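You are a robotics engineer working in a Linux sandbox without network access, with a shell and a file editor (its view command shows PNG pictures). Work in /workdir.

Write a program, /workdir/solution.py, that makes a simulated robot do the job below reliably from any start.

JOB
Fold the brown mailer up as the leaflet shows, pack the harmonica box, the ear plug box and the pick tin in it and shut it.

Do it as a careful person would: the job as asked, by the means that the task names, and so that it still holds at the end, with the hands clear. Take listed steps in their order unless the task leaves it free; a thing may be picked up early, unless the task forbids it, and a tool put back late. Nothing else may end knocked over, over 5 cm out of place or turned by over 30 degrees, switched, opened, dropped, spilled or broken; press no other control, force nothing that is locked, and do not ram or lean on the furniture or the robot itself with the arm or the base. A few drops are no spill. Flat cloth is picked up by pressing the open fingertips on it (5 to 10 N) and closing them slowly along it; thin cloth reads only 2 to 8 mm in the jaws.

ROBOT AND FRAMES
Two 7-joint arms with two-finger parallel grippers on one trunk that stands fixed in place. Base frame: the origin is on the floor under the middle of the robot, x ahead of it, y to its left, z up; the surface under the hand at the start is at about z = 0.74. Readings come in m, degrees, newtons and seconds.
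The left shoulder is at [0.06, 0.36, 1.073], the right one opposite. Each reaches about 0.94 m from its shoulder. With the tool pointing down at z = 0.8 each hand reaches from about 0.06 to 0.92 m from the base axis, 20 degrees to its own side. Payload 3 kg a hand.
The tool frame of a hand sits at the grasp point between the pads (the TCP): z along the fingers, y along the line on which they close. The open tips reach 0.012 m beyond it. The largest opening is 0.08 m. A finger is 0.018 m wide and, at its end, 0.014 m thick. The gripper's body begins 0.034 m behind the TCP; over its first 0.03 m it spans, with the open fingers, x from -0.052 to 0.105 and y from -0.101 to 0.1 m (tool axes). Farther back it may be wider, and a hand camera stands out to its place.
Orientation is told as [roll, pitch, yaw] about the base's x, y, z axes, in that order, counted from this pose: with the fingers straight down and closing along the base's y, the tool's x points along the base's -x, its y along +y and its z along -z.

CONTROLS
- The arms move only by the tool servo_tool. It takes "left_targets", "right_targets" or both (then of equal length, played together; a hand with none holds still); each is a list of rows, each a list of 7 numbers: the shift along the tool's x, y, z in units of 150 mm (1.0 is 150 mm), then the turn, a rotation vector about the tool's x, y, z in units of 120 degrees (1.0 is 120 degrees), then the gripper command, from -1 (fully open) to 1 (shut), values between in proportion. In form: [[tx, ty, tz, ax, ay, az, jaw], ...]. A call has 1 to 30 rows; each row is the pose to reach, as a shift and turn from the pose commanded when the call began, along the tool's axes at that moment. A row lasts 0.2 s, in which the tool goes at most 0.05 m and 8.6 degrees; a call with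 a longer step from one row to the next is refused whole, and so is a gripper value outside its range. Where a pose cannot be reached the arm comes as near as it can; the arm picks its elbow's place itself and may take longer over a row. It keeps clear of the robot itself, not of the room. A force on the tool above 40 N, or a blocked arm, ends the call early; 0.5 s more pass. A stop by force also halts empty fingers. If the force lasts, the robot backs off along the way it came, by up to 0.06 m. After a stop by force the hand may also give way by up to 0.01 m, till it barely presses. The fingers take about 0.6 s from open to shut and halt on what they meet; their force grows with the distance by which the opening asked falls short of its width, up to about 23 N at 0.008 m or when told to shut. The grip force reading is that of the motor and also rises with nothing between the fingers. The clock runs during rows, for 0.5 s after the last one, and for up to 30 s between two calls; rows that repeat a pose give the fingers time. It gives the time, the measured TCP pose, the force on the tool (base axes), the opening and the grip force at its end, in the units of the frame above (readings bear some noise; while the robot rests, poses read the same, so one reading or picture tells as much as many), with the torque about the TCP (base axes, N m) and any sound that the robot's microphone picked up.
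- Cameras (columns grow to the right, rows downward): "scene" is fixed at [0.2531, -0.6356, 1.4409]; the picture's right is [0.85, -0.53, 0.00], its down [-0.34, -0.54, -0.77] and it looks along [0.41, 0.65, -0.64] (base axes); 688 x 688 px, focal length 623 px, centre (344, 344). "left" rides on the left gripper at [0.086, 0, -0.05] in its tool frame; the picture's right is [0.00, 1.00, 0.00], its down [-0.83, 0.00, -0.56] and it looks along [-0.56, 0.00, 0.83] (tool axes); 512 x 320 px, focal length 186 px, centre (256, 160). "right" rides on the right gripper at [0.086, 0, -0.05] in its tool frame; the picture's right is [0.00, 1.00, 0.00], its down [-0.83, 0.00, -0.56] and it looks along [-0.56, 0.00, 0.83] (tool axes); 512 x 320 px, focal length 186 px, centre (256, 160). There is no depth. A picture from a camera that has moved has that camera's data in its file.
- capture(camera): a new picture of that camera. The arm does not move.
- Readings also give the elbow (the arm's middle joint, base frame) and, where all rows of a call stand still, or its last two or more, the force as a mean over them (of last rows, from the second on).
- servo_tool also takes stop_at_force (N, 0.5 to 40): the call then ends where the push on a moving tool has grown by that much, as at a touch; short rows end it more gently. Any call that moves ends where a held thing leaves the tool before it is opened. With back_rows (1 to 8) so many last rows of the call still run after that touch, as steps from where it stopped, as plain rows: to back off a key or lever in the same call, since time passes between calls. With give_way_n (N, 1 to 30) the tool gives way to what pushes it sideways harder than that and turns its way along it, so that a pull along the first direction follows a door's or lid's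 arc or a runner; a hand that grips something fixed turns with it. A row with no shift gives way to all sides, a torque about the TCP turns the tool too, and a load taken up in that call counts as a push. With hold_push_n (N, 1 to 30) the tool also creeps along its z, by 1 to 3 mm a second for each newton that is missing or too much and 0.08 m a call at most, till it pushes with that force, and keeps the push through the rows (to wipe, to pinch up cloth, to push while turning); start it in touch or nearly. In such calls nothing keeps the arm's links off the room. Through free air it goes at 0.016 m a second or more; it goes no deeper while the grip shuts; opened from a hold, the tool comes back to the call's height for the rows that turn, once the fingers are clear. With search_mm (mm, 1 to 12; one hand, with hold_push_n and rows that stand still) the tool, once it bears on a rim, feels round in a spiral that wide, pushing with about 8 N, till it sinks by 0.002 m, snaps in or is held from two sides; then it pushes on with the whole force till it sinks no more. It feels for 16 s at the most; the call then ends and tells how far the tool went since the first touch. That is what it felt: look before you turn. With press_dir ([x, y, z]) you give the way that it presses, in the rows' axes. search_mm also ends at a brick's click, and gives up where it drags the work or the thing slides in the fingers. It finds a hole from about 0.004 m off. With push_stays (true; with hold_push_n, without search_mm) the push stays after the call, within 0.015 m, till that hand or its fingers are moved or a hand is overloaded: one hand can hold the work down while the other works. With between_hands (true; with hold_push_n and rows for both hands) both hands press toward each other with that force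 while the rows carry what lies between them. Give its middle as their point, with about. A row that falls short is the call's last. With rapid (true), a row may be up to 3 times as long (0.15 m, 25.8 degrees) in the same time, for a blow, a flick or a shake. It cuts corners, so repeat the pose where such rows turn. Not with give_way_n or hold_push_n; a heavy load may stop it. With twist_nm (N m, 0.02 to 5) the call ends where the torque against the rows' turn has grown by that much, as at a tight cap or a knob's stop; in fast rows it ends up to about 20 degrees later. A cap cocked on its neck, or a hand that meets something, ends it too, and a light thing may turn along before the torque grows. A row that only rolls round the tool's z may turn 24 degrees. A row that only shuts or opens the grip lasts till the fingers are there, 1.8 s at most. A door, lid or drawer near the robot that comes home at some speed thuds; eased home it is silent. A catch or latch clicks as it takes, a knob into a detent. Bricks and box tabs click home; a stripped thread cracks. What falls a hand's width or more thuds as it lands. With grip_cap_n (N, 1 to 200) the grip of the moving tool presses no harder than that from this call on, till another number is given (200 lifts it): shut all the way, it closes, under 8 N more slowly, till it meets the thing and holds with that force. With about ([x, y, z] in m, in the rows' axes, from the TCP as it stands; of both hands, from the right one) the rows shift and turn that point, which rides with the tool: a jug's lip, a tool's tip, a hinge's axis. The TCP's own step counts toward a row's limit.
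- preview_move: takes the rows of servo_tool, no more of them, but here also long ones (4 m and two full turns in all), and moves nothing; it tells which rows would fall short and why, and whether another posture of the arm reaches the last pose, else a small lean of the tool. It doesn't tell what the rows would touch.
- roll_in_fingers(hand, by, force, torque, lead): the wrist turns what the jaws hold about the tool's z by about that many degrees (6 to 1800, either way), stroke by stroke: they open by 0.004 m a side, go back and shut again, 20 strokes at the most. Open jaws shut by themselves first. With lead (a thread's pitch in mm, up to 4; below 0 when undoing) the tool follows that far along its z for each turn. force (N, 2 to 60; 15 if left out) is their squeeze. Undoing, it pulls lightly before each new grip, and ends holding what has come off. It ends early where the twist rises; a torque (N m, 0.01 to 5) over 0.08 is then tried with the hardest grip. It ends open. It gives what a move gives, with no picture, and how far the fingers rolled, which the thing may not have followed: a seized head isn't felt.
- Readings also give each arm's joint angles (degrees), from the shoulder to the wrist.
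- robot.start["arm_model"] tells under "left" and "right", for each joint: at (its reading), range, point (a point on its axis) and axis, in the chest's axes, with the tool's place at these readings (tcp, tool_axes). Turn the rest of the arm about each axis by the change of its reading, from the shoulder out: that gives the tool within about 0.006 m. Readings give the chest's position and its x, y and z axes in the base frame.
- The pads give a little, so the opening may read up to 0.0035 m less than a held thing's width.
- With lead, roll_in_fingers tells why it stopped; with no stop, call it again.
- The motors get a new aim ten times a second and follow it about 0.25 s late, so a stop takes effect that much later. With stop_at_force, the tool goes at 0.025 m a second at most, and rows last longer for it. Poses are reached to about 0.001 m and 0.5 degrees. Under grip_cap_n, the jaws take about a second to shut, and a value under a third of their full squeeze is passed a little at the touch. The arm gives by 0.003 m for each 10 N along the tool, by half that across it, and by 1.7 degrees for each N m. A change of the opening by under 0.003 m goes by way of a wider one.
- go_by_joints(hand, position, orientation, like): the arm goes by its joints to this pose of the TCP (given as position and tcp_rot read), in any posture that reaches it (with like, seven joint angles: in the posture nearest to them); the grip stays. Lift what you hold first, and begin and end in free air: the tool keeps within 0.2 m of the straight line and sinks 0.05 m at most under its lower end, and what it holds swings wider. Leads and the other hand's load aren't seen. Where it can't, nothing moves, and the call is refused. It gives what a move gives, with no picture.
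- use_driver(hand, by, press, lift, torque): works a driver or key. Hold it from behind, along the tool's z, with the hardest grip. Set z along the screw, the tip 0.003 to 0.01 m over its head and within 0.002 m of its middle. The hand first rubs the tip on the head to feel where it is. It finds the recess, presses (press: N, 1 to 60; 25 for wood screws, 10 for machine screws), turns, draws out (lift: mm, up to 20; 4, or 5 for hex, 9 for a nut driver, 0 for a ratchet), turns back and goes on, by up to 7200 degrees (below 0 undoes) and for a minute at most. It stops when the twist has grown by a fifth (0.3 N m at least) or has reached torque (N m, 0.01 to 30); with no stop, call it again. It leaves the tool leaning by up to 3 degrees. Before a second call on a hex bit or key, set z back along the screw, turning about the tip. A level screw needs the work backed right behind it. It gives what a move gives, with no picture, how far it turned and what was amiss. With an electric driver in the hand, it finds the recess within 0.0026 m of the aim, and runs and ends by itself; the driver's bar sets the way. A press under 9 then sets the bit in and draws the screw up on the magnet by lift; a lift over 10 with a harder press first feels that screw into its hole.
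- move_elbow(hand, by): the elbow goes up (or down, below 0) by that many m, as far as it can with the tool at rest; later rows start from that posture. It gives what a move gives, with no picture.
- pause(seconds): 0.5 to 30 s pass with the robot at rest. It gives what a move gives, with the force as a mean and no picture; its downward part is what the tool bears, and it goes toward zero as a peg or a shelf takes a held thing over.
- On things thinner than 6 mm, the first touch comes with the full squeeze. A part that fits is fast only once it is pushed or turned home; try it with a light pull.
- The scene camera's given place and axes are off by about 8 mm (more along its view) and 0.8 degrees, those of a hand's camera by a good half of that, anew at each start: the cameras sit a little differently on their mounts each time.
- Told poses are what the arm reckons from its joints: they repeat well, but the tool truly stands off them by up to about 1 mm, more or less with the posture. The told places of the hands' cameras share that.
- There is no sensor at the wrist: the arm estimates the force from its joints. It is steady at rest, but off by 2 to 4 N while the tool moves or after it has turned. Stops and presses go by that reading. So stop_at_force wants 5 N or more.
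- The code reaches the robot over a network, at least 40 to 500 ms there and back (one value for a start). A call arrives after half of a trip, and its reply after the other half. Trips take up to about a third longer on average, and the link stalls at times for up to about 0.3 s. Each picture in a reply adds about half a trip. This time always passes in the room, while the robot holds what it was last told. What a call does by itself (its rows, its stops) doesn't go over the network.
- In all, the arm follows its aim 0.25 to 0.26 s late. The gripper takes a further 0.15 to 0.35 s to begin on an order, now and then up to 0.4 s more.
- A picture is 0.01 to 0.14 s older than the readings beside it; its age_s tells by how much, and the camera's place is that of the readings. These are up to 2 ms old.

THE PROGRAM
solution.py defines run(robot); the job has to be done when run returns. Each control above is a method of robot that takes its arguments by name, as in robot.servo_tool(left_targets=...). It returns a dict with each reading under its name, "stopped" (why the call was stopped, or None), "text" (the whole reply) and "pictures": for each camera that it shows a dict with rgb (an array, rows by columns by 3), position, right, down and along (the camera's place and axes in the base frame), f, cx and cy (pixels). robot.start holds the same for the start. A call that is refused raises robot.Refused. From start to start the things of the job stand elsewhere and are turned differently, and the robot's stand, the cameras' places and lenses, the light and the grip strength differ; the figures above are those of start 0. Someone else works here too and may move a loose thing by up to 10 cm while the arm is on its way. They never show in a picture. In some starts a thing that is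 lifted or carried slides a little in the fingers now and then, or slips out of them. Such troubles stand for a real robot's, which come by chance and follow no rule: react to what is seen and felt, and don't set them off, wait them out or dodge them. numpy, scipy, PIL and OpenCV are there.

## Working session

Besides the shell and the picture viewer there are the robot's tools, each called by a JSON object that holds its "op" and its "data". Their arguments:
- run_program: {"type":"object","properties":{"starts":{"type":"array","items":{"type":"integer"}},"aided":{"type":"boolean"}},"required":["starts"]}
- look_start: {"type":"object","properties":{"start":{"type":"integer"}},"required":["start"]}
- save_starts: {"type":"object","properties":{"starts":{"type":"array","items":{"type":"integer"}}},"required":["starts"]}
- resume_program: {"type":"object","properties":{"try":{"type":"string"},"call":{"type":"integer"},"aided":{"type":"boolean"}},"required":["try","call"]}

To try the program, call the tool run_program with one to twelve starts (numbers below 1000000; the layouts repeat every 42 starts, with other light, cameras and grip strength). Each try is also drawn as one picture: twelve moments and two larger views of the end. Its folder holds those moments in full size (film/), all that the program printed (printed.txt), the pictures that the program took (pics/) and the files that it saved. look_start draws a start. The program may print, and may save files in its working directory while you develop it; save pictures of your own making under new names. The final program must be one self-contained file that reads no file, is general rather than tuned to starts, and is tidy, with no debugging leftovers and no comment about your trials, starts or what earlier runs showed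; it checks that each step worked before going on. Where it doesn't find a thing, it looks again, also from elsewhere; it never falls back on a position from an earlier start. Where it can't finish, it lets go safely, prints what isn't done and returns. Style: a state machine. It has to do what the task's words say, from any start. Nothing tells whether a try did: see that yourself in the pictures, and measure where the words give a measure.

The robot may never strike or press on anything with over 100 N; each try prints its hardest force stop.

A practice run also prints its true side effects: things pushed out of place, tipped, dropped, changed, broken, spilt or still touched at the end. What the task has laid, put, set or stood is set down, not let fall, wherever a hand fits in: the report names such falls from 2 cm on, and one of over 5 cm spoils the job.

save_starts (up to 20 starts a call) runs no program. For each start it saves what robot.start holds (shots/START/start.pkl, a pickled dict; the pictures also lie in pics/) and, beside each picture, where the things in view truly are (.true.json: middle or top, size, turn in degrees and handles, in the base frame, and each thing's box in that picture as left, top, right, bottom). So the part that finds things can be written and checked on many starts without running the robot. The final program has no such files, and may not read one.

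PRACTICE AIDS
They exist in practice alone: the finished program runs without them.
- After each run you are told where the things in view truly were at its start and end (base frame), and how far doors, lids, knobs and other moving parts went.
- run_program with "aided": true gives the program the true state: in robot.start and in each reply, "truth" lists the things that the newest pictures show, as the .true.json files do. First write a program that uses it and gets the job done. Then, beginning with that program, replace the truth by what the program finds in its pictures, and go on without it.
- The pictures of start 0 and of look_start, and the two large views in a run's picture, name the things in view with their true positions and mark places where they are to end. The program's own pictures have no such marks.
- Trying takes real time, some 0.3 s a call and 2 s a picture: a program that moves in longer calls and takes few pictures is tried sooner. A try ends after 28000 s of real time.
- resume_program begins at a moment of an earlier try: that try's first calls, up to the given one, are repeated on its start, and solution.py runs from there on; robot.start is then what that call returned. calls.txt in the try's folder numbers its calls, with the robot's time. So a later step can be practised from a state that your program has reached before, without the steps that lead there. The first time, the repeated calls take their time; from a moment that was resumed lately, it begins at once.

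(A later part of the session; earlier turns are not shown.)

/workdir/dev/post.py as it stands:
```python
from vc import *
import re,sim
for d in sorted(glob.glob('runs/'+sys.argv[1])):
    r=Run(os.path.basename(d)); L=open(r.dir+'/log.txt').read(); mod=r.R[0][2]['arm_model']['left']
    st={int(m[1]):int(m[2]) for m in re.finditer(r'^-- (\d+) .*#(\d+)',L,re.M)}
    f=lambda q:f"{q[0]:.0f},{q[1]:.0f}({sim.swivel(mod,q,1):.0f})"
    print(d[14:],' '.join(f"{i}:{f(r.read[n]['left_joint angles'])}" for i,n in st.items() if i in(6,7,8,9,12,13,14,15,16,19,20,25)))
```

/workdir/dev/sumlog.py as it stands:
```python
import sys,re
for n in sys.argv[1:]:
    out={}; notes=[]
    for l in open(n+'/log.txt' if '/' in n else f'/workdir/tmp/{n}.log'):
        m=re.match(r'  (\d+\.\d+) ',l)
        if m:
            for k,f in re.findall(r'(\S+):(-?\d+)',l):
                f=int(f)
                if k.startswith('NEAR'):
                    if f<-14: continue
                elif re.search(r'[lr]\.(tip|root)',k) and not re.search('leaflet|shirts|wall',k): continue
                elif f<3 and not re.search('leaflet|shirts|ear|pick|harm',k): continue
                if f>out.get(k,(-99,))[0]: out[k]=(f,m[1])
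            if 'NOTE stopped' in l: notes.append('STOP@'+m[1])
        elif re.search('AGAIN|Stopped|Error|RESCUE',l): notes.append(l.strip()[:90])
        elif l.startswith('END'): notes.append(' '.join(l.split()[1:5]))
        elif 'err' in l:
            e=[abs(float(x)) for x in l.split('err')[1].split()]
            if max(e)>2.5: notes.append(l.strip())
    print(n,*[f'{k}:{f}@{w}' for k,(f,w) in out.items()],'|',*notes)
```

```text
truly, parts that move: brown mailer right inner wall turns from 90 (shut) to 0 (open) degrees: 0 at the start, -1.1 to 111.9 on the way, 98.2 at the end; brown mailer left outer wall turns from 90 (shut) to 0 (open) degrees: -0 at the start, -3.1 to 90.3 on the way, 89.7 at the end; brown mailer left wall top turns from 90 (shut) to 0 (open) degrees: 0 at the start, -2.9 to 97.7 on the way, 81.9 at the end; brown mailer left front ear turns from 90 (shut) to 0 (open) degrees: -0 at the start, -0 to 146.7 on the way, 89.4 at the end; brown mailer left inner wall turns from 90 (shut) to 0 (open) degrees: 0 at the start, -2.7 to 110.7 on the way, 97.4 at the end; brown mailer left back ear turns from 90 (shut) to 0 (open) degrees: 0 at the start, -39.6 to 143.8 on the way, 89.4 at the end; brown mailer right wall top turns from 90 (shut) to 0 (open) degrees: 0 at the start, -1.2 to 99 on the way, 81.2 at the end; brown mailer front wall turns from 90 (shut) to 0 (open) degrees: -0 at the start, -0 to 116.6 on the way, 89.5 at the end
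The mailer is folded, packed and shut.

start 179: the program ran to its end; ended at 691 s after 296 calls; force stops 0; side effects: none; picture: runs/059_start179/film.png
truly, at the start (base frame, m): brown mailer middle [0.508, 0.142, 0.741], turned -97.0 degrees; harmonica box middle [0.524, -0.149, 0.751], turned -4.0 degrees; brown mailer inside top [0.512, 0.141, 0.743], turned -97.0 degrees; ear plug box middle [0.363, -0.046, 0.749], turned -10.0 degrees; pick tin middle [0.596, -0.071, 0.748], turned 50.0 degrees; folded blue baby shirt middle [0.495, -0.295, 0.77], turned -89.0 degrees; brown mailer left outer wall middle [0.523, 0.266, 0.741], turned to -0.0 degrees (shut 90.0, open 0.0); brown mailer left back ear middle [0.604, 0.237, 0.741], turned to 0.0 degrees (shut 90.0, open 0.0); brown mailer left wall top middle [0.528, 0.305, 0.741], turned to 0.0 degrees (shut 90.0, open 0.0); folded grey baby shirt middle [0.503, -0.292, 0.75], turned -91.0 degrees; brown mailer left inner wall middle [0.533, 0.344, 0.741], turned to 0.0 degrees (shut 90.0, open 0.0); brown mailer back wall middle [0.593, 0.131, 0.741], turned to -0.0 degrees (shut 90.0, open 0.0); brown mailer left front ear middle [0.438, 0.258, 0.741], turned to -0.0 degrees (shut 90.0, open 0.0); brown mailer right inner wall middle [0.483, -0.061, 0.741], turned to 0.0 degrees (shut 90.0, open 0.0); brown mailer left lid wing middle [0.688, 0.224, 0.741], turned to 0.0 degrees (shut 90.0, open 0.0); brown mailer front wall middle [0.423, 0.152, 0.741], turned to -0.0 degrees (shut 90.0, open 0.0)
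truly, at the end (base frame, m): brown mailer front wall middle [0.475, 0.156, 0.778], turned to 89.4 degrees (shut 90.0, open 0.0); brown mailer lid middle [0.479, 0.206, 0.812], turned to 91.7 degrees (shut 90.0, open 0.0); brown mailer tuck flap middle [0.475, 0.159, 0.777], turned to 87.9 degrees (shut 90.0, open 0.0); brown mailer left wall top middle [0.394, 0.212, 0.815], turned to 81.1 degrees (shut 90.0, open 0.0); brown mailer back wall middle [0.483, 0.254, 0.778], turned to 91.0 degrees (shut 90.0, open 0.0); brown mailer right wall top middle [0.564, 0.199, 0.815], turned to 81.5 degrees (shut 90.0, open 0.0); brown mailer left lid wing middle [0.405, 0.214, 0.786], turned to 95.7 degrees (shut 90.0, open 0.0); brown mailer right inner wall middle [0.56, 0.2, 0.78], turned to 97.8 degrees (shut 90.0, open 0.0); brown mailer left inner wall middle [0.398, 0.212, 0.78], turned to 98.2 degrees (shut 90.0, open 0.0); brown mailer right outer wall middle [0.567, 0.199, 0.778], turned to 89.7 degrees (shut 90.0, open 0.0); brown mailer left outer wall middle [0.391, 0.212, 0.778], turned to 89.7 degrees (shut 90.0, open 0.0); folded grey baby shirt middle [0.503, -0.292, 0.75], turned -91.0 degrees; folded blue baby shirt middle [0.495, -0.295, 0.77], turned -89.0 degrees; mailer leaflet middle [0.745, -0.251, 0.873], turned -89.0 degrees
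truly, parts that move: brown mailer left outer wall turns from 90 (shut) to 0 (open) degrees: -0 at the start, -2.4 to 90.3 on the way, 89.7 at the end; brown mailer left back ear turns from 90 (shut) to 0 (open) degrees: 0 at the start, -39.6 to 139.9 on the way, 89.4 at the end; brown mailer left wall top turns from 90 (shut) to 0 (open) degrees: 0 at the start, -3.2 to 94.8 on the way, 81.1 at the end; brown mailer left inner wall turns from 90 (shut) to 0 (open) degrees: 0 at the start, -3 to 110.9 on the way, 98.2 at the end; brown mailer back wall turns from 90 (shut) to 0 (open) degrees: -0 at the start, -0 to 151.3 on the way, 91 at the end; brown mailer left front ear turns from 90 (shut) to 0 (open) degrees: -0 at the start, -0 to 148.8 on the way, 89.4 at the end; brown mailer right inner wall turns from 90 (shut) to 0 (open) degrees: 0 at the start, -1.2 to 110.5 on the way, 97.8 at the end; brown mailer left lid wing turns from 90 (shut) to 0 (open) degrees: 0 at the start, -1.5 to 160.6 on the way, 95.7 at the end
The mailer is folded, packed and shut.

start 181: the program ran to its end; ended at 619 s after 282 calls; force stops 0; side effects: none; picture: runs/059_start181/film.png
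truly, at the start (base frame, m): brown mailer middle [0.524, 0.253, 0.741], turned -53.0 degrees; harmonica box middle [0.461, -0.074, 0.751], turned -164.0 degrees; brown mailer inside top [0.527, 0.256, 0.743], turned -53.0 degrees; ear plug box middle [0.355, -0.031, 0.749], turned -112.0 degrees; pick tin middle [0.573, -0.063, 0.748], turned -169.0 degrees; mailer leaflet middle [0.749, -0.175, 0.873], turned -90.0 degrees; brown mailer left outer wall middle [0.449, 0.354, 0.741], turned to -0.0 degrees (shut 90.0, open 0.0); brown mailer left wall top middle [0.426, 0.385, 0.741], turned to 0.0 degrees (shut 90.0, open 0.0); brown mailer left back ear middle [0.528, 0.389, 0.741], turned to 0.0 degrees (shut 90.0, open 0.0); brown mailer left inner wall middle [0.402, 0.417, 0.741], turned to 0.0 degrees (shut 90.0, open 0.0); brown mailer left front ear middle [0.393, 0.288, 0.741], turned to -0.0 degrees (shut 90.0, open 0.0); folded blue baby shirt middle [0.495, -0.245, 0.77], turned -89.0 degrees; brown mailer back wall middle [0.593, 0.305, 0.741], turned to -0.0 degrees (shut 90.0, open 0.0); folded grey baby shirt middle [0.503, -0.242, 0.75], turned -91.0 degrees; brown mailer left lid wing middle [0.597, 0.437, 0.741], turned to 0.0 degrees (shut 90.0, open 0.0); brown mailer front wall middle [0.456, 0.202, 0.741], turned to -0.0 degrees (shut 90.0, open 0.0)
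truly, at the end (base frame, m): brown mailer front wall middle [0.477, 0.154, 0.778], turned to 89.6 degrees (shut 90.0, open 0.0); brown mailer lid middle [0.481, 0.204, 0.812], turned to 91.9 degrees (shut 90.0, open 0.0); brown mailer tuck flap middle [0.477, 0.157, 0.777], turned to 87.7 degrees (shut 90.0, open 0.0); brown mailer left wall top middle [0.396, 0.21, 0.815], turned to 82.2 degrees (shut 90.0, open 0.0); brown mailer back wall middle [0.485, 0.252, 0.778], turned to 90.8 degrees (shut 90.0, open 0.0); brown mailer right wall top middle [0.566, 0.196, 0.815], turned to 81.6 degrees (shut 90.0, open 0.0); brown mailer left lid wing middle [0.406, 0.212, 0.786], turned to 92.9 degrees (shut 90.0, open 0.0); brown mailer right inner wall middle [0.562, 0.197, 0.78], turned to 97.7 degrees (shut 90.0, open 0.0); brown mailer left inner wall middle [0.4, 0.21, 0.78], turned to 97.2 degrees (shut 90.0, open 0.0); brown mailer right outer wall middle [0.569, 0.196, 0.778], turned to 89.7 degrees (shut 90.0, open 0.0); brown mailer left outer wall middle [0.393, 0.21, 0.778], turned to 89.7 degrees (shut 90.0, open 0.0); folded grey baby shirt middle [0.503, -0.242, 0.75], turned -91.0 degrees; folded blue baby shirt middle [0.495, -0.245, 0.77], turned -89.0 degrees; mailer leaflet middle [0.749, -0.175, 0.873], turned -90.0 degrees
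truly, parts that move: brown mailer left outer wall turns from 90 (shut) to 0 (open) degrees: -0 at the start, -3.2 to 90.3 on the way, 89.7 at the end; brown mailer left wall top turns from 90 (shut) to 0 (open) degrees: 0 at the start, -3.3 to 99 on the way, 82.2 at the end; brown mailer left back ear turns from 90 (shut) to 0 (open) degrees: 0 at the start, -47.2 to 142.5 on the way, 89.4 at the end; brown mailer left inner wall turns from 90 (shut) to 0 (open) degrees: 0 at the start, -3.2 to 112 on the way, 97.2 at the end; brown mailer left front ear turns from 90 (shut) to 0 (open) degrees: -0 at the start, -0 to 147.9 on the way, 89.4 at the end; brown mailer back wall turns from 90 (shut) to 0 (open) degrees: -0 at the start, -0 to 153.3 on the way, 90.8 at the end; brown mailer left lid wing turns from 90 (shut) to 0 (open) degrees: 0 at the start, -1.7 to 158.6 on the way, 92.9 at the end; brown mailer front wall turns from 90 (shut) to 0 (open) degrees: -0 at the start, -0 to 117.4 on the way, 89.6 at the end
The mailer is folded, packed and shut.

start 183: the program ran to its end; ended at 680 s after 291 calls; force stops 0; side effects: none; picture: runs/059_start183/film.png
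truly, at the start (base frame, m): brown mailer middle [0.526, 0.14, 0.741], turned -55.0 degrees; harmonica box middle [0.664, -0.18, 0.751], turned -2.0 degrees; brown mailer inside top [0.529, 0.142, 0.743], turned -55.0 degrees; ear plug box middle [0.499, -0.15, 0.749], turned 69.0 degrees; pick tin middle [0.731, -0.01, 0.748], turned -71.0 degrees; brown mailer left back ear middle [0.533, 0.276, 0.741], turned to 0.0 degrees (shut 90.0, open 0.0); brown mailer left outer wall middle [0.454, 0.242, 0.741], turned to -0.0 degrees (shut 90.0, open 0.0); brown mailer left wall top middle [0.431, 0.275, 0.741], turned to -0.0 degrees (shut 90.0, open 0.0); brown mailer left lid wing middle [0.603, 0.322, 0.741], turned to 0.0 degrees (shut 90.0, open 0.0); brown mailer left inner wall middle [0.408, 0.306, 0.741], turned to -0.0 degrees (shut 90.0, open 0.0); brown mailer back wall middle [0.596, 0.19, 0.741], turned to -0.0 degrees (shut 90.0, open 0.0); brown mailer left front ear middle [0.396, 0.179, 0.741], turned to -0.0 degrees (shut 90.0, open 0.0); brown mailer lid middle [0.664, 0.238, 0.741], turned to -0.0 degrees (shut 90.0, open 0.0); folded blue baby shirt middle [0.595, -0.345, 0.77], turned -89.0 degrees; folded grey baby shirt middle [0.603, -0.342, 0.75], turned -91.0 degrees; brown mailer right front ear middle [0.519, 0.005, 0.741], turned to -0.0 degrees (shut 90.0, open 0.0)
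truly, at the end (base frame, m): brown mailer lid middle [0.512, 0.204, 0.812], turned to 91.7 degrees (shut 90.0, open 0.0); brown mailer front wall middle [0.508, 0.155, 0.778], turned to 89.4 degrees (shut 90.0, open 0.0); brown mailer tuck flap middle [0.508, 0.158, 0.777], turned to 87.9 degrees (shut 90.0, open 0.0); brown mailer left wall top middle [0.427, 0.21, 0.815], turned to 82.7 degrees (shut 90.0, open 0.0); brown mailer back wall middle [0.515, 0.252, 0.778], turned to 90.9 degrees (shut 90.0, open 0.0); brown mailer right wall top middle [0.597, 0.198, 0.815], turned to 82.1 degrees (shut 90.0, open 0.0); brown mailer left lid wing middle [0.437, 0.213, 0.786], turned to 93.6 degrees (shut 90.0, open 0.0); brown mailer right inner wall middle [0.593, 0.198, 0.78], turned to 97.3 degrees (shut 90.0, open 0.0); brown mailer left inner wall middle [0.43, 0.21, 0.78], turned to 96.7 degrees (shut 90.0, open 0.0); brown mailer right outer wall middle [0.6, 0.197, 0.778], turned to 89.7 degrees (shut 90.0, open 0.0); brown mailer left outer wall middle [0.423, 0.211, 0.778], turned to 89.7 degrees (shut 90.0, open 0.0); folded grey baby shirt middle [0.603, -0.342, 0.75], turned -91.0 degrees; folded blue baby shirt middle [0.595, -0.345, 0.77], turned -89.0 degrees
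truly, parts that move: brown mailer left back ear turns from 90 (shut) to 0 (open) degrees: 0 at the start, -40.2 to 143.3 on the way, 89.4 at the end; brown mailer left outer wall turns from 90 (shut) to 0 (open) degrees: -0 at the start, -2 to 90.3 on the way, 89.7 at the end; brown mailer left wall top turns from 90 (shut) to 0 (open) degrees: -0 at the start, -5.2 to 97.8 on the way, 82.7 at the end; brown mailer left lid wing turns from 90 (shut) to 0 (open) degrees: 0 at the start, -1.5 to 157.5 on the way, 93.6 at the end; brown mailer left inner wall turns from 90 (shut) to 0 (open) degrees: -0 at the start, -5.2 to 111.6 on the way, 96.7 at the end; brown mailer back wall turns from 90 (shut) to 0 (open) degrees: -0 at the start, -0 to 151.5 on the way, 90.9 at the end; brown mailer left front ear turns from 90 (shut) to 0 (open) degrees: -0 at the start, -0 to 149.6 on the way, 89.4 at the end; brown mailer lid turns from 90 (shut) to 0 (open) degrees: -0 at the start, -114.6 to 91.9 on the way, 91.7 at the end
The mailer is folded, packed and shut.

start 184: the program ran to its end; ended at 664 s after 297 calls; force stops 0; side effects: none; picture: runs/059_start184/film.png
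truly, at the start (base frame, m): brown mailer middle [0.468, 0.21, 0.741], turned -89.0 degrees; harmonica box middle [0.494, -0.085, 0.751], turned 20.0 degrees; brown mailer inside top [0.472, 0.21, 0.743], turned -89.0 degrees; ear plug box middle [0.357, -0.031, 0.749], turned -112.0 degrees; pick tin middle [0.596, -0.068, 0.748], turned -115.0 degrees; brown mailer left outer wall middle [0.465, 0.335, 0.741], turned to -0.0 degrees (shut 90.0, open 0.0); brown mailer left wall top middle [0.465, 0.375, 0.741], turned to 0.0 degrees (shut 90.0, open 0.0); brown mailer left inner wall middle [0.464, 0.413, 0.741], turned to 0.0 degrees (shut 90.0, open 0.0); brown mailer left back ear middle [0.55, 0.318, 0.741], turned to 0.0 degrees (shut 90.0, open 0.0); brown mailer left front ear middle [0.382, 0.314, 0.741], turned to -0.0 degrees (shut 90.0, open 0.0); mailer leaflet middle [0.744, -0.18, 0.873], turned -91.0 degrees; folded blue baby shirt middle [0.495, -0.245, 0.77], turned -89.0 degrees; brown mailer back wall middle [0.554, 0.212, 0.741], turned to -0.0 degrees (shut 90.0, open 0.0); brown mailer left lid wing middle [0.634, 0.317, 0.741], turned to 0.0 degrees (shut 90.0, open 0.0); brown mailer front wall middle [0.383, 0.208, 0.741], turned to -0.0 degrees (shut 90.0, open 0.0); folded grey baby shirt middle [0.503, -0.242, 0.75], turned -91.0 degrees
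truly, at the end (base frame, m): brown mailer middle [0.479, 0.203, 0.741], turned -5.0 degrees; brown mailer front wall middle [0.474, 0.154, 0.778], turned to 90.0 degrees (shut 90.0, open 0.0); brown mailer lid middle [0.479, 0.204, 0.812], turned to 92.3 degrees (shut 90.0, open 0.0); brown mailer tuck flap middle [0.475, 0.157, 0.777], turned to 87.3 degrees (shut 90.0, open 0.0); brown mailer left wall top middle [0.394, 0.21, 0.815], turned to 83.4 degrees (shut 90.0, open 0.0); brown mailer back wall middle [0.483, 0.251, 0.778], turned to 90.4 degrees (shut 90.0, open 0.0); brown mailer right wall top middle [0.564, 0.195, 0.815], turned to 81.2 degrees (shut 90.0, open 0.0); brown mailer left lid wing middle [0.405, 0.213, 0.786], turned to 95.9 degrees (shut 90.0, open 0.0); brown mailer left back ear middle [0.397, 0.237, 0.776], turned to 89.4 degrees (shut 90.0, open 0.0); brown mailer right inner wall middle [0.56, 0.195, 0.78], turned to 98.2 degrees (shut 90.0, open 0.0); brown mailer left inner wall middle [0.398, 0.21, 0.78], turned to 96.0 degrees (shut 90.0, open 0.0); brown mailer right outer wall middle [0.567, 0.194, 0.778], turned to 89.7 degrees (shut 90.0, open 0.0); brown mailer left outer wall middle [0.391, 0.211, 0.778], turned to 89.7 degrees (shut 90.0, open 0.0); folded blue baby shirt middle [0.495, -0.245, 0.77], turned -89.0 degrees; folded grey baby shirt middle [0.503, -0.242, 0.75], turned -91.0 degrees; mailer leaflet middle [0.744, -0.18, 0.873], turned -91.0 degrees
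truly, parts that move: brown mailer left outer wall turns from 90 (shut) to 0 (open) degrees: -0 at the start, -2.3 to 90.3 on the way, 89.7 at the end; brown mailer left wall top turns from 90 (shut) to 0 (open) degrees: 0 at the start, -4.4 to 97.4 on the way, 83.4 at the end; brown mailer left inner wall turns from 90 (shut) to 0 (open) degrees: 0 at the start, -4.2 to 111.3 on the way, 96 at the end; brown mailer left back ear turns from 90 (shut) to 0 (open) degrees: 0 at the start, -43.8 to 141.4 on the way, 89.4 at the end; brown mailer left front ear turns from 90 (shut) to 0 (open) degrees: -0 at the start, -0 to 150.3 on the way, 89.4 at the end; brown mailer back wall turns from 90 (shut) to 0 (open) degrees: -0 at the start, -0 to 152.4 on the way, 90.4 at the end; brown mailer left lid wing turns from 90 (shut) to 0 (open) degrees: 0 at the start, -3.9 to 162.2 on the way, 95.9 at the end; brown mailer front wall turns from 90 (shut) to 0 (open) degrees: -0 at the start, -0 to 118.3 on the way, 90 at the end
The mailer is folded, packed and shut.

start 185: the program ran to its end; ended at 660 s after 298 calls; force stops 0; side effects: none; picture: runs/059_start185/film.png
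truly, at the start (base frame, m): brown mailer middle [0.563, 0.287, 0.741], turned -61.0 degrees; harmonica box middle [0.585, -0.018, 0.751], turned 2.0 degrees; brown mailer inside top [0.566, 0.289, 0.743], turned -61.0 degrees; ear plug box middle [0.478, 0.015, 0.749], turned -13.0 degrees; pick tin middle [0.676, -0.008, 0.748], turned -91.0 degrees; brown mailer left front ear middle [0.438, 0.34, 0.741], turned to -0.0 degrees (shut 90.0, open 0.0); brown mailer left outer wall middle [0.503, 0.397, 0.741], turned to -0.0 degrees (shut 90.0, open 0.0); brown mailer left wall top middle [0.483, 0.432, 0.741], turned to 0.0 degrees (shut 90.0, open 0.0); brown mailer front wall middle [0.488, 0.246, 0.741], turned to -0.0 degrees (shut 90.0, open 0.0); brown mailer left inner wall middle [0.465, 0.466, 0.741], turned to 0.0 degrees (shut 90.0, open 0.0); mailer leaflet middle [0.83, -0.143, 0.873], turned -89.0 degrees; folded blue baby shirt middle [0.595, -0.195, 0.77], turned -89.0 degrees; folded grey baby shirt middle [0.603, -0.192, 0.75], turned -91.0 degrees; brown mailer left back ear middle [0.585, 0.421, 0.741], turned to 0.0 degrees (shut 90.0, open 0.0); brown mailer back wall middle [0.638, 0.328, 0.741], turned to -0.0 degrees (shut 90.0, open 0.0); brown mailer right front ear middle [0.54, 0.153, 0.741], turned to -0.0 degrees (shut 90.0, open 0.0)
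truly, at the end (base frame, m): brown mailer middle [0.508, 0.205, 0.741], turned -4.0 degrees; brown mailer front wall middle [0.504, 0.156, 0.778], turned to 89.4 degrees (shut 90.0, open 0.0); brown mailer lid middle [0.508, 0.205, 0.812], turned to 91.8 degrees (shut 90.0, open 0.0); brown mailer tuck flap middle [0.505, 0.159, 0.777], turned to 87.8 degrees (shut 90.0, open 0.0); brown mailer left wall top middle [0.423, 0.211, 0.815], turned to 82.6 degrees (shut 90.0, open 0.0); brown mailer back wall middle [0.511, 0.253, 0.778], turned to 91.0 degrees (shut 90.0, open 0.0); brown mailer right wall top middle [0.593, 0.199, 0.815], turned to 82.2 degrees (shut 90.0, open 0.0); brown mailer left lid wing middle [0.434, 0.213, 0.786], turned to 95.0 degrees (shut 90.0, open 0.0); brown mailer right inner wall middle [0.589, 0.199, 0.78], turned to 97.2 degrees (shut 90.0, open 0.0); brown mailer left inner wall middle [0.427, 0.21, 0.78], turned to 96.8 degrees (shut 90.0, open 0.0); brown mailer right outer wall middle [0.596, 0.199, 0.778], turned to 89.7 degrees (shut 90.0, open 0.0); brown mailer left outer wall middle [0.42, 0.211, 0.778], turned to 89.7 degrees (shut 90.0, open 0.0); brown mailer left front ear middle [0.421, 0.183, 0.777], turned to 89.4 degrees (shut 90.0, open 0.0); folded blue baby shirt middle [0.595, -0.195, 0.77], turned -89.0 degrees; folded grey baby shirt middle [0.603, -0.192, 0.75], turned -91.0 degrees; mailer leaflet middle [0.83, -0.143, 0.873], turned -89.0 degrees
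truly, parts that move: brown mailer left front ear turns from 90 (shut) to 0 (open) degrees: -0 at the start, -0 to 147.4 on the way, 89.4 at the end; brown mailer left outer wall turns from 90 (shut) to 0 (open) degrees: -0 at the start, -3.1 to 90.2 on the way, 89.7 at the end; brown mailer left wall top turns from 90 (shut) to 0 (open) degrees: 0 at the start, -4.9 to 98.4 on the way, 82.6 at the end; brown mailer front wall turns from 90 (shut) to 0 (open) degrees: -0 at the start, -0 to 118 on the way, 89.4 at the end; brown mailer left inner wall turns from 90 (shut) to 0 (open) degrees: 0 at the start, -4.8 to 111.6 on the way, 96.8 at the end; brown mailer left back ear turns from 90 (shut) to 0 (open) degrees: 0 at the start, -42.8 to 146.1 on the way, 89.4 at the end; brown mailer back wall turns from 90 (shut) to 0 (open) degrees: -0 at the start, -0 to 152.1 on the way, 91 at the end; brown mailer right front ear turns from 90 (shut) to 0 (open) degrees: -0 at the start, -0 to 148.1 on the way, 89.4 at the end
The mailer is folded, packed and shut.

start 186: the program ran to its end; ended at 693 s after 303 calls; force stops 0; side effects: none; picture: runs/059_start186/film.png
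truly, at the start (base frame, m): brown mailer middle [0.429, 0.246, 0.741], turned -70.0 degrees; harmonica box middle [0.446, -0.095, 0.751], turned 4.0 degrees; brown mailer inside top [0.433, 0.248, 0.743], turned -70.0 degrees; ear plug box middle [0.355, 0.024, 0.749], turned -90.0 degrees; pick tin middle [0.553, -0.022, 0.748], turned -96.0 degrees; mailer leaflet middle [0.691, -0.178, 0.873], turned -91.0 degrees; brown mailer left back ear middle [0.471, 0.375, 0.741], turned to 0.0 degrees (shut 90.0, open 0.0); brown mailer left lid wing middle [0.551, 0.402, 0.741], turned to 0.0 degrees (shut 90.0, open 0.0); brown mailer left wall top middle [0.372, 0.401, 0.741], turned to 0.0 degrees (shut 90.0, open 0.0); brown mailer left outer wall middle [0.386, 0.363, 0.741], turned to -0.0 degrees (shut 90.0, open 0.0); brown mailer left inner wall middle [0.359, 0.437, 0.741], turned to 0.0 degrees (shut 90.0, open 0.0); brown mailer back wall middle [0.51, 0.276, 0.741], turned to -0.0 degrees (shut 90.0, open 0.0); folded blue baby shirt middle [0.445, -0.245, 0.77], turned -89.0 degrees; brown mailer lid middle [0.588, 0.305, 0.741], turned to -0.0 degrees (shut 90.0, open 0.0); brown mailer right inner wall middle [0.5, 0.055, 0.741], turned to 0.0 degrees (shut 90.0, open 0.0); folded grey baby shirt middle [0.453, -0.242, 0.75], turned -91.0 degrees
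truly, at the end (base frame, m): brown mailer front wall middle [0.475, 0.153, 0.778], turned to 89.4 degrees (shut 90.0, open 0.0); brown mailer lid middle [0.478, 0.203, 0.812], turned to 91.8 degrees (shut 90.0, open 0.0); brown mailer tuck flap middle [0.475, 0.156, 0.777], turned to 87.8 degrees (shut 90.0, open 0.0); brown mailer left wall top middle [0.393, 0.208, 0.815], turned to 83.1 degrees (shut 90.0, open 0.0); brown mailer back wall middle [0.481, 0.251, 0.778], turned to 91.0 degrees (shut 90.0, open 0.0); brown mailer right wall top middle [0.563, 0.197, 0.815], turned to 81.8 degrees (shut 90.0, open 0.0); brown mailer left lid wing middle [0.403, 0.21, 0.786], turned to 93.3 degrees (shut 90.0, open 0.0); brown mailer right inner wall middle [0.559, 0.197, 0.78], turned to 97.6 degrees (shut 90.0, open 0.0); brown mailer left inner wall middle [0.397, 0.208, 0.78], turned to 96.3 degrees (shut 90.0, open 0.0); brown mailer right outer wall middle [0.566, 0.196, 0.778], turned to 89.7 degrees (shut 90.0, open 0.0); brown mailer left outer wall middle [0.39, 0.208, 0.778], turned to 89.7 degrees (shut 90.0, open 0.0); mailer leaflet middle [0.691, -0.178, 0.873], turned -91.0 degrees; folded grey baby shirt middle [0.453, -0.242, 0.75], turned -91.0 degrees; folded blue baby shirt middle [0.445, -0.245, 0.77], turned -89.0 degrees
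truly, parts that move: brown mailer left back ear turns from 90 (shut) to 0 (open) degrees: 0 at the start, -41.8 to 139.4 on the way, 89.4 at the end; brown mailer left lid wing turns from 90 (shut) to 0 (open) degrees: 0 at the start, -1.5 to 159 on the way, 93.3 at the end; brown mailer left wall top turns from 90 (shut) to 0 (open) degrees: 0 at the start, -4.1 to 95.6 on the way, 83.1 at the end; brown mailer left outer wall turns from 90 (shut) to 0 (open) degrees: -0 at the start, -3.2 to 90.3 on the way, 89.7 at the end; brown mailer left inner wall turns from 90 (shut) to 0 (open) degrees: 0 at the start, -4 to 109.2 on the way, 96.3 at the end; brown mailer back wall turns from 90 (shut) to 0 (open) degrees: -0 at the start, -0 to 151.9 on the way, 91 at the end; brown mailer lid turns from 90 (shut) to 0 (open) degrees: -0 at the start, -113.1 to 91.8 on the way, 91.8 at the end; brown mailer right inner wall turns from 90 (shut) to 0 (open) degrees: 0 at the start, -1.7 to 111.4 on the way, 97.6 at the end
The mailer is folded, packed and shut.

start 187: the program ran to its end; ended at 692 s after 282 calls; force stops 0; side effects: none; picture: runs/059_start187/film.png
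truly, at the start (base frame, m): brown mailer middle [0.442, 0.202, 0.741], turned -86.0 degrees; harmonica box middle [0.482, -0.132, 0.751], turned -141.0 degrees; brown mailer inside top [0.446, 0.203, 0.743], turned -86.0 degrees; ear plug box middle [0.372, -0.117, 0.749], turned 46.0 degrees; pick tin middle [0.594, -0.089, 0.748], turned 37.0 degrees; brown mailer right inner wall middle [0.456, -0.001, 0.741], turned to 0.0 degrees (shut 90.0, open 0.0); folded blue baby shirt middle [0.495, -0.295, 0.77], turned -89.0 degrees; brown mailer right wall top middle [0.453, 0.038, 0.741], turned to 0.0 degrees (shut 90.0, open 0.0); folded grey baby shirt middle [0.503, -0.292, 0.75], turned -91.0 degrees; mailer leaflet middle [0.746, -0.233, 0.873], turned -91.0 degrees; brown mailer right outer wall middle [0.451, 0.078, 0.741], turned to -0.0 degrees (shut 90.0, open 0.0); brown mailer right back ear middle [0.533, 0.102, 0.741], turned to 0.0 degrees (shut 90.0, open 0.0); brown mailer back wall middle [0.528, 0.208, 0.741], turned to -0.0 degrees (shut 90.0, open 0.0); brown mailer left back ear middle [0.519, 0.314, 0.741], turned to 0.0 degrees (shut 90.0, open 0.0); brown mailer left outer wall middle [0.434, 0.327, 0.741], turned to -0.0 degrees (shut 90.0, open 0.0); brown mailer front wall middle [0.357, 0.197, 0.741], turned to -0.0 degrees (shut 90.0, open 0.0)
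truly, at the end (base frame, m): brown mailer front wall middle [0.477, 0.156, 0.778], turned to 90.0 degrees (shut 90.0, open 0.0); brown mailer lid middle [0.481, 0.206, 0.812], turned to 92.3 degrees (shut 90.0, open 0.0); brown mailer tuck flap middle [0.477, 0.159, 0.777], turned to 87.3 degrees (shut 90.0, open 0.0); brown mailer left wall top middle [0.396, 0.212, 0.815], turned to 82.0 degrees (shut 90.0, open 0.0); brown mailer back wall middle [0.485, 0.254, 0.778], turned to 90.4 degrees (shut 90.0, open 0.0); brown mailer right wall top middle [0.565, 0.198, 0.815], turned to 82.0 degrees (shut 90.0, open 0.0); brown mailer left lid wing middle [0.406, 0.215, 0.786], turned to 94.0 degrees (shut 90.0, open 0.0); brown mailer right inner wall middle [0.562, 0.198, 0.78], turned to 97.4 degrees (shut 90.0, open 0.0); brown mailer left inner wall middle [0.399, 0.212, 0.78], turned to 97.4 degrees (shut 90.0, open 0.0); brown mailer right outer wall middle [0.569, 0.198, 0.778], turned to 89.7 degrees (shut 90.0, open 0.0); brown mailer left outer wall middle [0.392, 0.212, 0.778], turned to 89.7 degrees (shut 90.0, open 0.0); brown mailer left front ear middle [0.394, 0.185, 0.776], turned to 89.4 degrees (shut 90.0, open 0.0); folded grey baby shirt middle [0.503, -0.292, 0.75], turned -91.0 degrees; folded blue baby shirt middle [0.495, -0.295, 0.77], turned -89.0 degrees; mailer leaflet middle [0.746, -0.233, 0.873], turned -91.0 degrees
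truly, parts that move: brown mailer right inner wall turns from 90 (shut) to 0 (open) degrees: 0 at the start, -1.2 to 111 on the way, 97.4 at the end; brown mailer right wall top turns from 90 (shut) to 0 (open) degrees: 0 at the start, -1.3 to 98.8 on the way, 82 at the end; brown mailer right outer wall turns from 90 (shut) to 0 (open) degrees: -0 at the start, -1.8 to 90.3 on the way, 89.7 at the end; brown mailer right back ear turns from 90 (shut) to 0 (open) degrees: 0 at the start, -43.9 to 141.1 on the way, 89.4 at the end; brown mailer back wall turns from 90 (shut) to 0 (open) degrees: -0 at the start, -0 to 152.4 on the way, 90.4 at the end; brown mailer left back ear turns from 90 (shut) to 0 (open) degrees: 0 at the start, -43.9 to 140.7 on the way, 89.4 at the end; brown mailer left outer wall turns from 90 (shut) to 0 (open) degrees: -0 at the start, -2.9 to 90.3 on the way, 89.7 at the end; brown mailer front wall turns from 90 (shut) to 0 (open) degrees: -0 at the start, -0 to 115.7 on the way, 90 at the end
The mailer is folded, packed and shut.

start 189: the program ran to its end; ended at 686 s after 307 calls; force stops 0; side effects: none; picture: runs/059_start189/film.png
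truly, at the start (base frame, m): brown mailer middle [0.54, 0.248, 0.741], turned -86.0 degrees; harmonica box middle [0.569, -0.07, 0.751], turned 1.0 degrees; brown mailer inside top [0.544, 0.248, 0.743], turned -86.0 degrees; ear plug box middle [0.452, 0.014, 0.749], turned 132.0 degrees; pick tin middle [0.678, -0.015, 0.748], turned 110.0 degrees; folded blue baby shirt middle [0.595, -0.245, 0.77], turned -89.0 degrees; folded grey baby shirt middle [0.603, -0.242, 0.75], turned -91.0 degrees; mailer leaflet middle [0.835, -0.173, 0.873], turned -92.0 degrees; brown mailer left front ear middle [0.449, 0.348, 0.741], turned to -0.0 degrees (shut 90.0, open 0.0); brown mailer left outer wall middle [0.531, 0.372, 0.741], turned to -0.0 degrees (shut 90.0, open 0.0); brown mailer left wall top middle [0.528, 0.412, 0.741], turned to -0.0 degrees (shut 90.0, open 0.0); brown mailer front wall middle [0.455, 0.242, 0.741], turned to -0.0 degrees (shut 90.0, open 0.0); brown mailer left inner wall middle [0.525, 0.451, 0.741], turned to -0.0 degrees (shut 90.0, open 0.0); brown mailer left back ear middle [0.616, 0.36, 0.741], turned to 0.0 degrees (shut 90.0, open 0.0); brown mailer back wall middle [0.625, 0.254, 0.741], turned to -0.0 degrees (shut 90.0, open 0.0); brown mailer right inner wall middle [0.554, 0.044, 0.741], turned to 0.0 degrees (shut 90.0, open 0.0)
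truly, at the end (base frame, m): brown mailer middle [0.508, 0.205, 0.741], turned -5.0 degrees; brown mailer front wall middle [0.503, 0.156, 0.778], turned to 90.0 degrees (shut 90.0, open 0.0); brown mailer lid middle [0.508, 0.206, 0.812], turned to 92.3 degrees (shut 90.0, open 0.0); brown mailer tuck flap middle [0.504, 0.159, 0.777], turned to 87.3 degrees (shut 90.0, open 0.0); brown mailer left wall top middle [0.423, 0.213, 0.815], turned to 82.2 degrees (shut 90.0, open 0.0); brown mailer back wall middle [0.512, 0.254, 0.778], turned to 90.4 degrees (shut 90.0, open 0.0); brown mailer right wall top middle [0.593, 0.198, 0.815], turned to 81.8 degrees (shut 90.0, open 0.0); brown mailer left back ear middle [0.425, 0.24, 0.776], turned to 89.4 degrees (shut 90.0, open 0.0); brown mailer right inner wall middle [0.589, 0.198, 0.78], turned to 97.5 degrees (shut 90.0, open 0.0); brown mailer left inner wall middle [0.427, 0.212, 0.78], turned to 97.2 degrees (shut 90.0, open 0.0); brown mailer right outer wall middle [0.596, 0.197, 0.778], turned to 89.7 degrees (shut 90.0, open 0.0); brown mailer left outer wall middle [0.42, 0.213, 0.778], turned to 89.7 degrees (shut 90.0, open 0.0); folded blue baby shirt middle [0.595, -0.245, 0.77], turned -89.0 degrees; folded grey baby shirt middle [0.603, -0.242, 0.75], turned -91.0 degrees; mailer leaflet middle [0.835, -0.173, 0.873], turned -92.0 degrees
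truly, parts that move: brown mailer left front ear turns from 90 (shut) to 0 (open) degrees: -0 at the start, -0 to 152.5 on the way, 89.4 at the end; brown mailer left outer wall turns from 90 (shut) to 0 (open) degrees: -0 at the start, -0.2 to 90.2 on the way, 89.7 at the end; brown mailer left wall top turns from 90 (shut) to 0 (open) degrees: -0 at the start, -3.1 to 98.9 on the way, 82.2 at the end; brown mailer front wall turns from 90 (shut) to 0 (open) degrees: -0 at the start, -0 to 116.9 on the way, 90 at the end; brown mailer left inner wall turns from 90 (shut) to 0 (open) degrees: -0 at the start, -2.9 to 109.9 on the way, 97.2 at the end; brown mailer left back ear turns from 90 (shut) to 0 (open) degrees: 0 at the start, -50.4 to 144.8 on the way, 89.4 at the end; brown mailer back wall turns from 90 (shut) to 0 (open) degrees: -0 at the start, -0 to 154.1 on the way, 90.4 at the end; brown mailer right inner wall turns from 90 (shut) to 0 (open) degrees: 0 at the start, -0.9 to 110.9 on the way, 97.5 at the end
The mailer is folded, packed and shut.

start 201: the program ran to its end; ended at 654 s after 286 calls; force stops 1, the hardest at 45 N; side effects: none; picture: runs/059_start201/film.png
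truly, at the start (base frame, m): brown mailer middle [0.507, 0.296, 0.741], turned -82.0 degrees; harmonica box middle [0.63, -0.002, 0.751], turned 5.0 degrees; brown mailer inside top [0.511, 0.297, 0.743], turned -82.0 degrees; ear plug box middle [0.41, -0.033, 0.749], turned -99.0 degrees; pick tin middle [0.635, 0.089, 0.748], turned 29.0 degrees; brown mailer left back ear middle [0.576, 0.413, 0.741], turned to 0.0 degrees (shut 90.0, open 0.0); brown mailer left outer wall middle [0.49, 0.42, 0.741], turned to -0.0 degrees (shut 90.0, open 0.0); brown mailer left wall top middle [0.484, 0.46, 0.741], turned to -0.0 degrees (shut 90.0, open 0.0); folded blue baby shirt middle [0.545, -0.195, 0.77], turned -89.0 degrees; brown mailer left inner wall middle [0.479, 0.498, 0.741], turned to -0.0 degrees (shut 90.0, open 0.0); brown mailer left lid wing middle [0.659, 0.422, 0.741], turned to 0.0 degrees (shut 90.0, open 0.0); folded grey baby shirt middle [0.553, -0.192, 0.75], turned -91.0 degrees; brown mailer left front ear middle [0.409, 0.39, 0.741], turned to -0.0 degrees (shut 90.0, open 0.0); brown mailer back wall middle [0.592, 0.308, 0.741], turned to -0.0 degrees (shut 90.0, open 0.0); mailer leaflet middle [0.799, -0.125, 0.873], turned -90.0 degrees; brown mailer lid middle [0.675, 0.319, 0.741], turned to -0.0 degrees (shut 90.0, open 0.0)
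truly, at the end (base frame, m): brown mailer front wall middle [0.477, 0.214, 0.778], turned to 89.7 degrees (shut 90.0, open 0.0); brown mailer lid middle [0.481, 0.264, 0.812], turned to 91.9 degrees (shut 90.0, open 0.0); brown mailer tuck flap middle [0.477, 0.217, 0.777], turned to 87.7 degrees (shut 90.0, open 0.0); brown mailer left wall top middle [0.396, 0.27, 0.815], turned to 82.4 degrees (shut 90.0, open 0.0); brown mailer back wall middle [0.485, 0.312, 0.778], turned to 90.7 degrees (shut 90.0, open 0.0); brown mailer right wall top middle [0.566, 0.257, 0.815], turned to 80.6 degrees (shut 90.0, open 0.0); brown mailer right inner wall middle [0.562, 0.257, 0.78], turned to 98.7 degrees (shut 90.0, open 0.0); brown mailer left inner wall middle [0.4, 0.269, 0.78], turned to 97.0 degrees (shut 90.0, open 0.0); brown mailer right outer wall middle [0.569, 0.256, 0.778], turned to 89.7 degrees (shut 90.0, open 0.0); brown mailer left outer wall middle [0.393, 0.27, 0.778], turned to 89.7 degrees (shut 90.0, open 0.0); folded blue baby shirt middle [0.545, -0.195, 0.77], turned -89.0 degrees; folded grey baby shirt middle [0.553, -0.192, 0.75], turned -91.0 degrees; mailer leaflet middle [0.799, -0.125, 0.873], turned -90.0 degrees
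truly, parts that move: brown mailer left back ear turns from 90 (shut) to 0 (open) degrees: 0 at the start, -42.7 to 144.3 on the way, 89.4 at the end; brown mailer left outer wall turns from 90 (shut) to 0 (open) degrees: -0 at the start, -3.7 to 90 on the way, 89.7 at the end; brown mailer left wall top turns from 90 (shut) to 0 (open) degrees: -0 at the start, -2.9 to 98.5 on the way, 82.4 at the end; brown mailer left inner wall turns from 90 (shut) to 0 (open) degrees: -0 at the start, -2.8 to 110.3 on the way, 97 at the end; brown mailer left lid wing turns from 90 (shut) to 0 (open) degrees: 0 at the start, -1.5 to 157.2 on the way, 93.3 at the end; brown mailer left front ear turns from 90 (shut) to 0 (open) degrees: -0 at the start, -0 to 148.6 on the way, 89.4 at the end; brown mailer back wall turns from 90 (shut) to 0 (open) degrees: -0 at the start, -0 to 152.1 on the way, 90.7 at the end; brown mailer lid turns from 90 (shut) to 0 (open) degrees: -0 at the start, -114.2 to 92.1 on the way, 91.9 at the end
The mailer is folded, packed and shut.
```

```bash
cd /workdir && python3 dev/sumlog.py runs/059_* | cut -c1-330; dev/py dev/post.py '059*' | cut -c1-200 | head -16
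```

```text
runs/059_start168 | AGAIN pry up the front wall False STOP@11.3 loc #111 q=0.57 v2 0.2s moved -0 -2 0 err -0.2 -3.7 0.4 STOP@15.11 STOP@15.13 loc #169 q=0.55 v2 0.2s moved 0 -1 0 err -0.3 -3.3 0.1 STOP@16.15 STOP@16.17 loc #183 q=0.44 v2 0.3s moved 0 -1 -0 err 0.2 -3.4 0.1 loc #190 q=0.58 v2 0.2s moved 0 1 0 err -0.4 -3.2 0.3 lo
runs/059_start172 | STOP@16.16 FW=89 BW=91 LID=92 TF=88
runs/059_start176 | loc #56 q=0.43 v2 1.0s moved -13 -5 1 err -3.5 1.9 2.6 AGAIN pack the ear plug box False STOP@21.12 AGAIN pack the ear plug box False FW=90 BW=91 LID=92 TF=88
runs/059_start179 | loc #56 q=0.39 v2 1.0s moved -9 -5 1 err -3.0 -0.3 2.0 STOP@11.3 STOP@15.11 AGAIN pack the pick tin False FW=89 BW=91 LID=92 TF=88
runs/059_start181 | loc #56 q=0.33 v2 1.0s moved -18 -6 1 err -6.0 0.7 2.7 loc #269 q=0.53 v2 0.2s moved -0 1 0 err 0.0 2.9 0.1 FW=90 BW=91 LID=92 TF=88
runs/059_start183 | loc #56 q=0.39 v2 1.0s moved -11 -6 1 err -3.4 -0.9 1.3 STOP@15.11 STOP@15.12 STOP@16.15 AGAIN pack the pick tin False FW=89 BW=91 LID=92 TF=88
runs/059_start184 | STOP@15.11 STOP@16.15 STOP@16.17 loc #179 q=0.57 v2 0.2s moved 1 0 1 err -0.2 -2.6 0.3 AGAIN pack the pick tin False FW=90 BW=90 LID=92 TF=87
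runs/059_start185 | loc #56 q=0.39 v2 0.9s moved -14 -6 1 err -3.1 0.6 1.8 STOP@13.3 STOP@15.11 STOP@15.13 STOP@16.15 AGAIN pack the pick tin False FW=89 BW=91 LID=92 TF=88
runs/059_start186 | loc #56 q=0.38 v2 1.0s moved -10 -5 1 err -2.8 1.3 1.4 STOP@15.11 STOP@15.13 STOP@16.15 AGAIN pack the pick tin False FW=89 BW=91 LID=92 TF=88
runs/059_start187 | loc #23 q=0.62 v2 0.2s moved 0 0 0 err -2.6 1.7 -0.1 loc #49 q=0.56 v2 0.4s moved 0 -1 -0 err -3.3 1.3 -0.3 loc #56 q=0.37 v2 1.0s moved -15 -4 1 err -7.0 2.2 2.9 loc #275 q=0.56 v2 0.2s moved 0 -0 0 err -0.5 2.7 -0.0 FW=90 BW=90 LID=92 TF=87
runs/059_start189 | loc #56 q=0.36 v2 1.0s moved -16 -7 1 err -5.9 -0.7 1.9 loc #84 q=0.53 v2 0.3s moved 2 1 1 err 0.1 -3.4 0.0 STOP@11.3 AGAIN pack the pick tin False FW=90 BW=90 LID=92 TF=87
runs/059_start201 | STOP@13.3 STOP@16.14 STOP@16.16 STOP@16.18 loc #273 q=0.50 v2 0.2s moved -0 1 0 err -0.4 2.6 0.0 FW=90 BW=91 LID=92 TF=88
168 6:22,-2(1) 7:7,27(-14) 8:13,41(-28) 9:3,0(-0) 12:19,12(-3) 13:15,2(-1) 14:-22,35(-9) 15:-93,-12(-11) 16:-29,4(2) 19:-54,34(12) 20:-39,7(2) 25:-31,19(9)
172 6:-5,-1(0) 7:-10,24(-5) 8:1,33(-15) 9:-1,1(-0) 12:11,12(-1) 13:7,3(-1) 14:-26,34(-5) 15:-95,-13(-13) 16:-31,5(3) 19:-58,37(17) 20:-43,8(3) 25:-39,18(11)
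176 6:40,-3(2) 7:15,32(-23) 8:16,46(-37) 9:-6,1(-1) 12:6,10(-2) 13:2,2(-1) 14:-30,37(-7) 15:-97,-7(-7) 16:-42,2(1) 19:-63,39(18) 20:-45,9(3) 25:-36,17(9)
179 6:30,-2(1) 7:12,30(-19) 8:14,43(-32) 9:5,1(-1) 12:16,12(-3) 13:12,3(-1) 14:-23,37(-11) 15:-95,-8(-8) 16:-36,4(2) 19:-60,38(16) 20:-44,9(3) 25:-38,17(10)
181 6:-88,2(2) 7:-75,39(29) 8:-52,34(11) 9:-77,4(3) 12:-64,13(10) 13:-68,3(2) 14:-85,49(30) 15:-94,-2(-2) 16:-47,0(0) 19:-66,40(16) 20:-48,11(3) 25:-38,17(10)
183 6:-73,20(18) 7:-63,50(41) 8:-44,40(19) 9:-72,17(14) 12:-48,29(22) 13:-60,20(17) 14:-72,52(36) 15:-29,7(2) 16:3,14(1) 19:-44,40(15) 20:-29,16(4) 25:-21,18(6)
184 6:-93,3(3) 7:-78,41(33) 8:-54,35(13) 9:-84,6(5) 12:-67,16(13) 13:-75,5(4) 14:-90,53(37) 15:-67,0(0) 16:-27,2(1) 19:-52,38(7) 20:-36,11(1) 25:-23,15(5)
185 6:-80,6(5) 7:-71,40(29) 8:-48,36(10) 9:-75,9(6) 12:-62,17(13) 13:-67,8(6) 14:-78,49(28) 15:-66,3(2) 16:-28,4(1) 19:-56,40(12) 20:-40,14(2) 25:-25,18(7)
186 6:27,-8(7) 7:11,29(-20) 8:13,45(-37) 9:-23,-1(0) 12:-12,10(0) 13:-15,4(-0) 14:-40,40(-4) 15:-23,1(-0) 16:7,2(-1) 19:-30,38(-8) 20:-6,13(-6) 25:6,14(-2)
187 6:17,-2(2) 7:2,26(-14) 8:9,40(-29) 9:8,0(-0) 12:26,11(-5) 13:23,1(-0) 14:-20,39(-15) 15:-88,-8(-7) 16:-33,-0(-0) 19:-53,35(9) 20:-37,7(1) 25:-27,16(7)
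189 6:-78,5(4) 7:-70,39(28) 8:-47,35(9) 9:-71,7(5) 12:-60,16(12) 13:-62,6(4) 14:-77,47(26) 15:-71,3(2) 16:-32,4(1) 19:-59,41(15) 20:-43,14(3) 25:-28,19(8)
201 6:-76,3(2) 7:-70,37(26) 8:-45,36(9) 9:-70,6(4) 12:-59,15(11) 13:-60,4(3) 14:-76,46(25) 15:-76,0(0) 16:-32,3(1) 19:-59,40(13) 20:-42,12(2) 25:-32,16(6)
```

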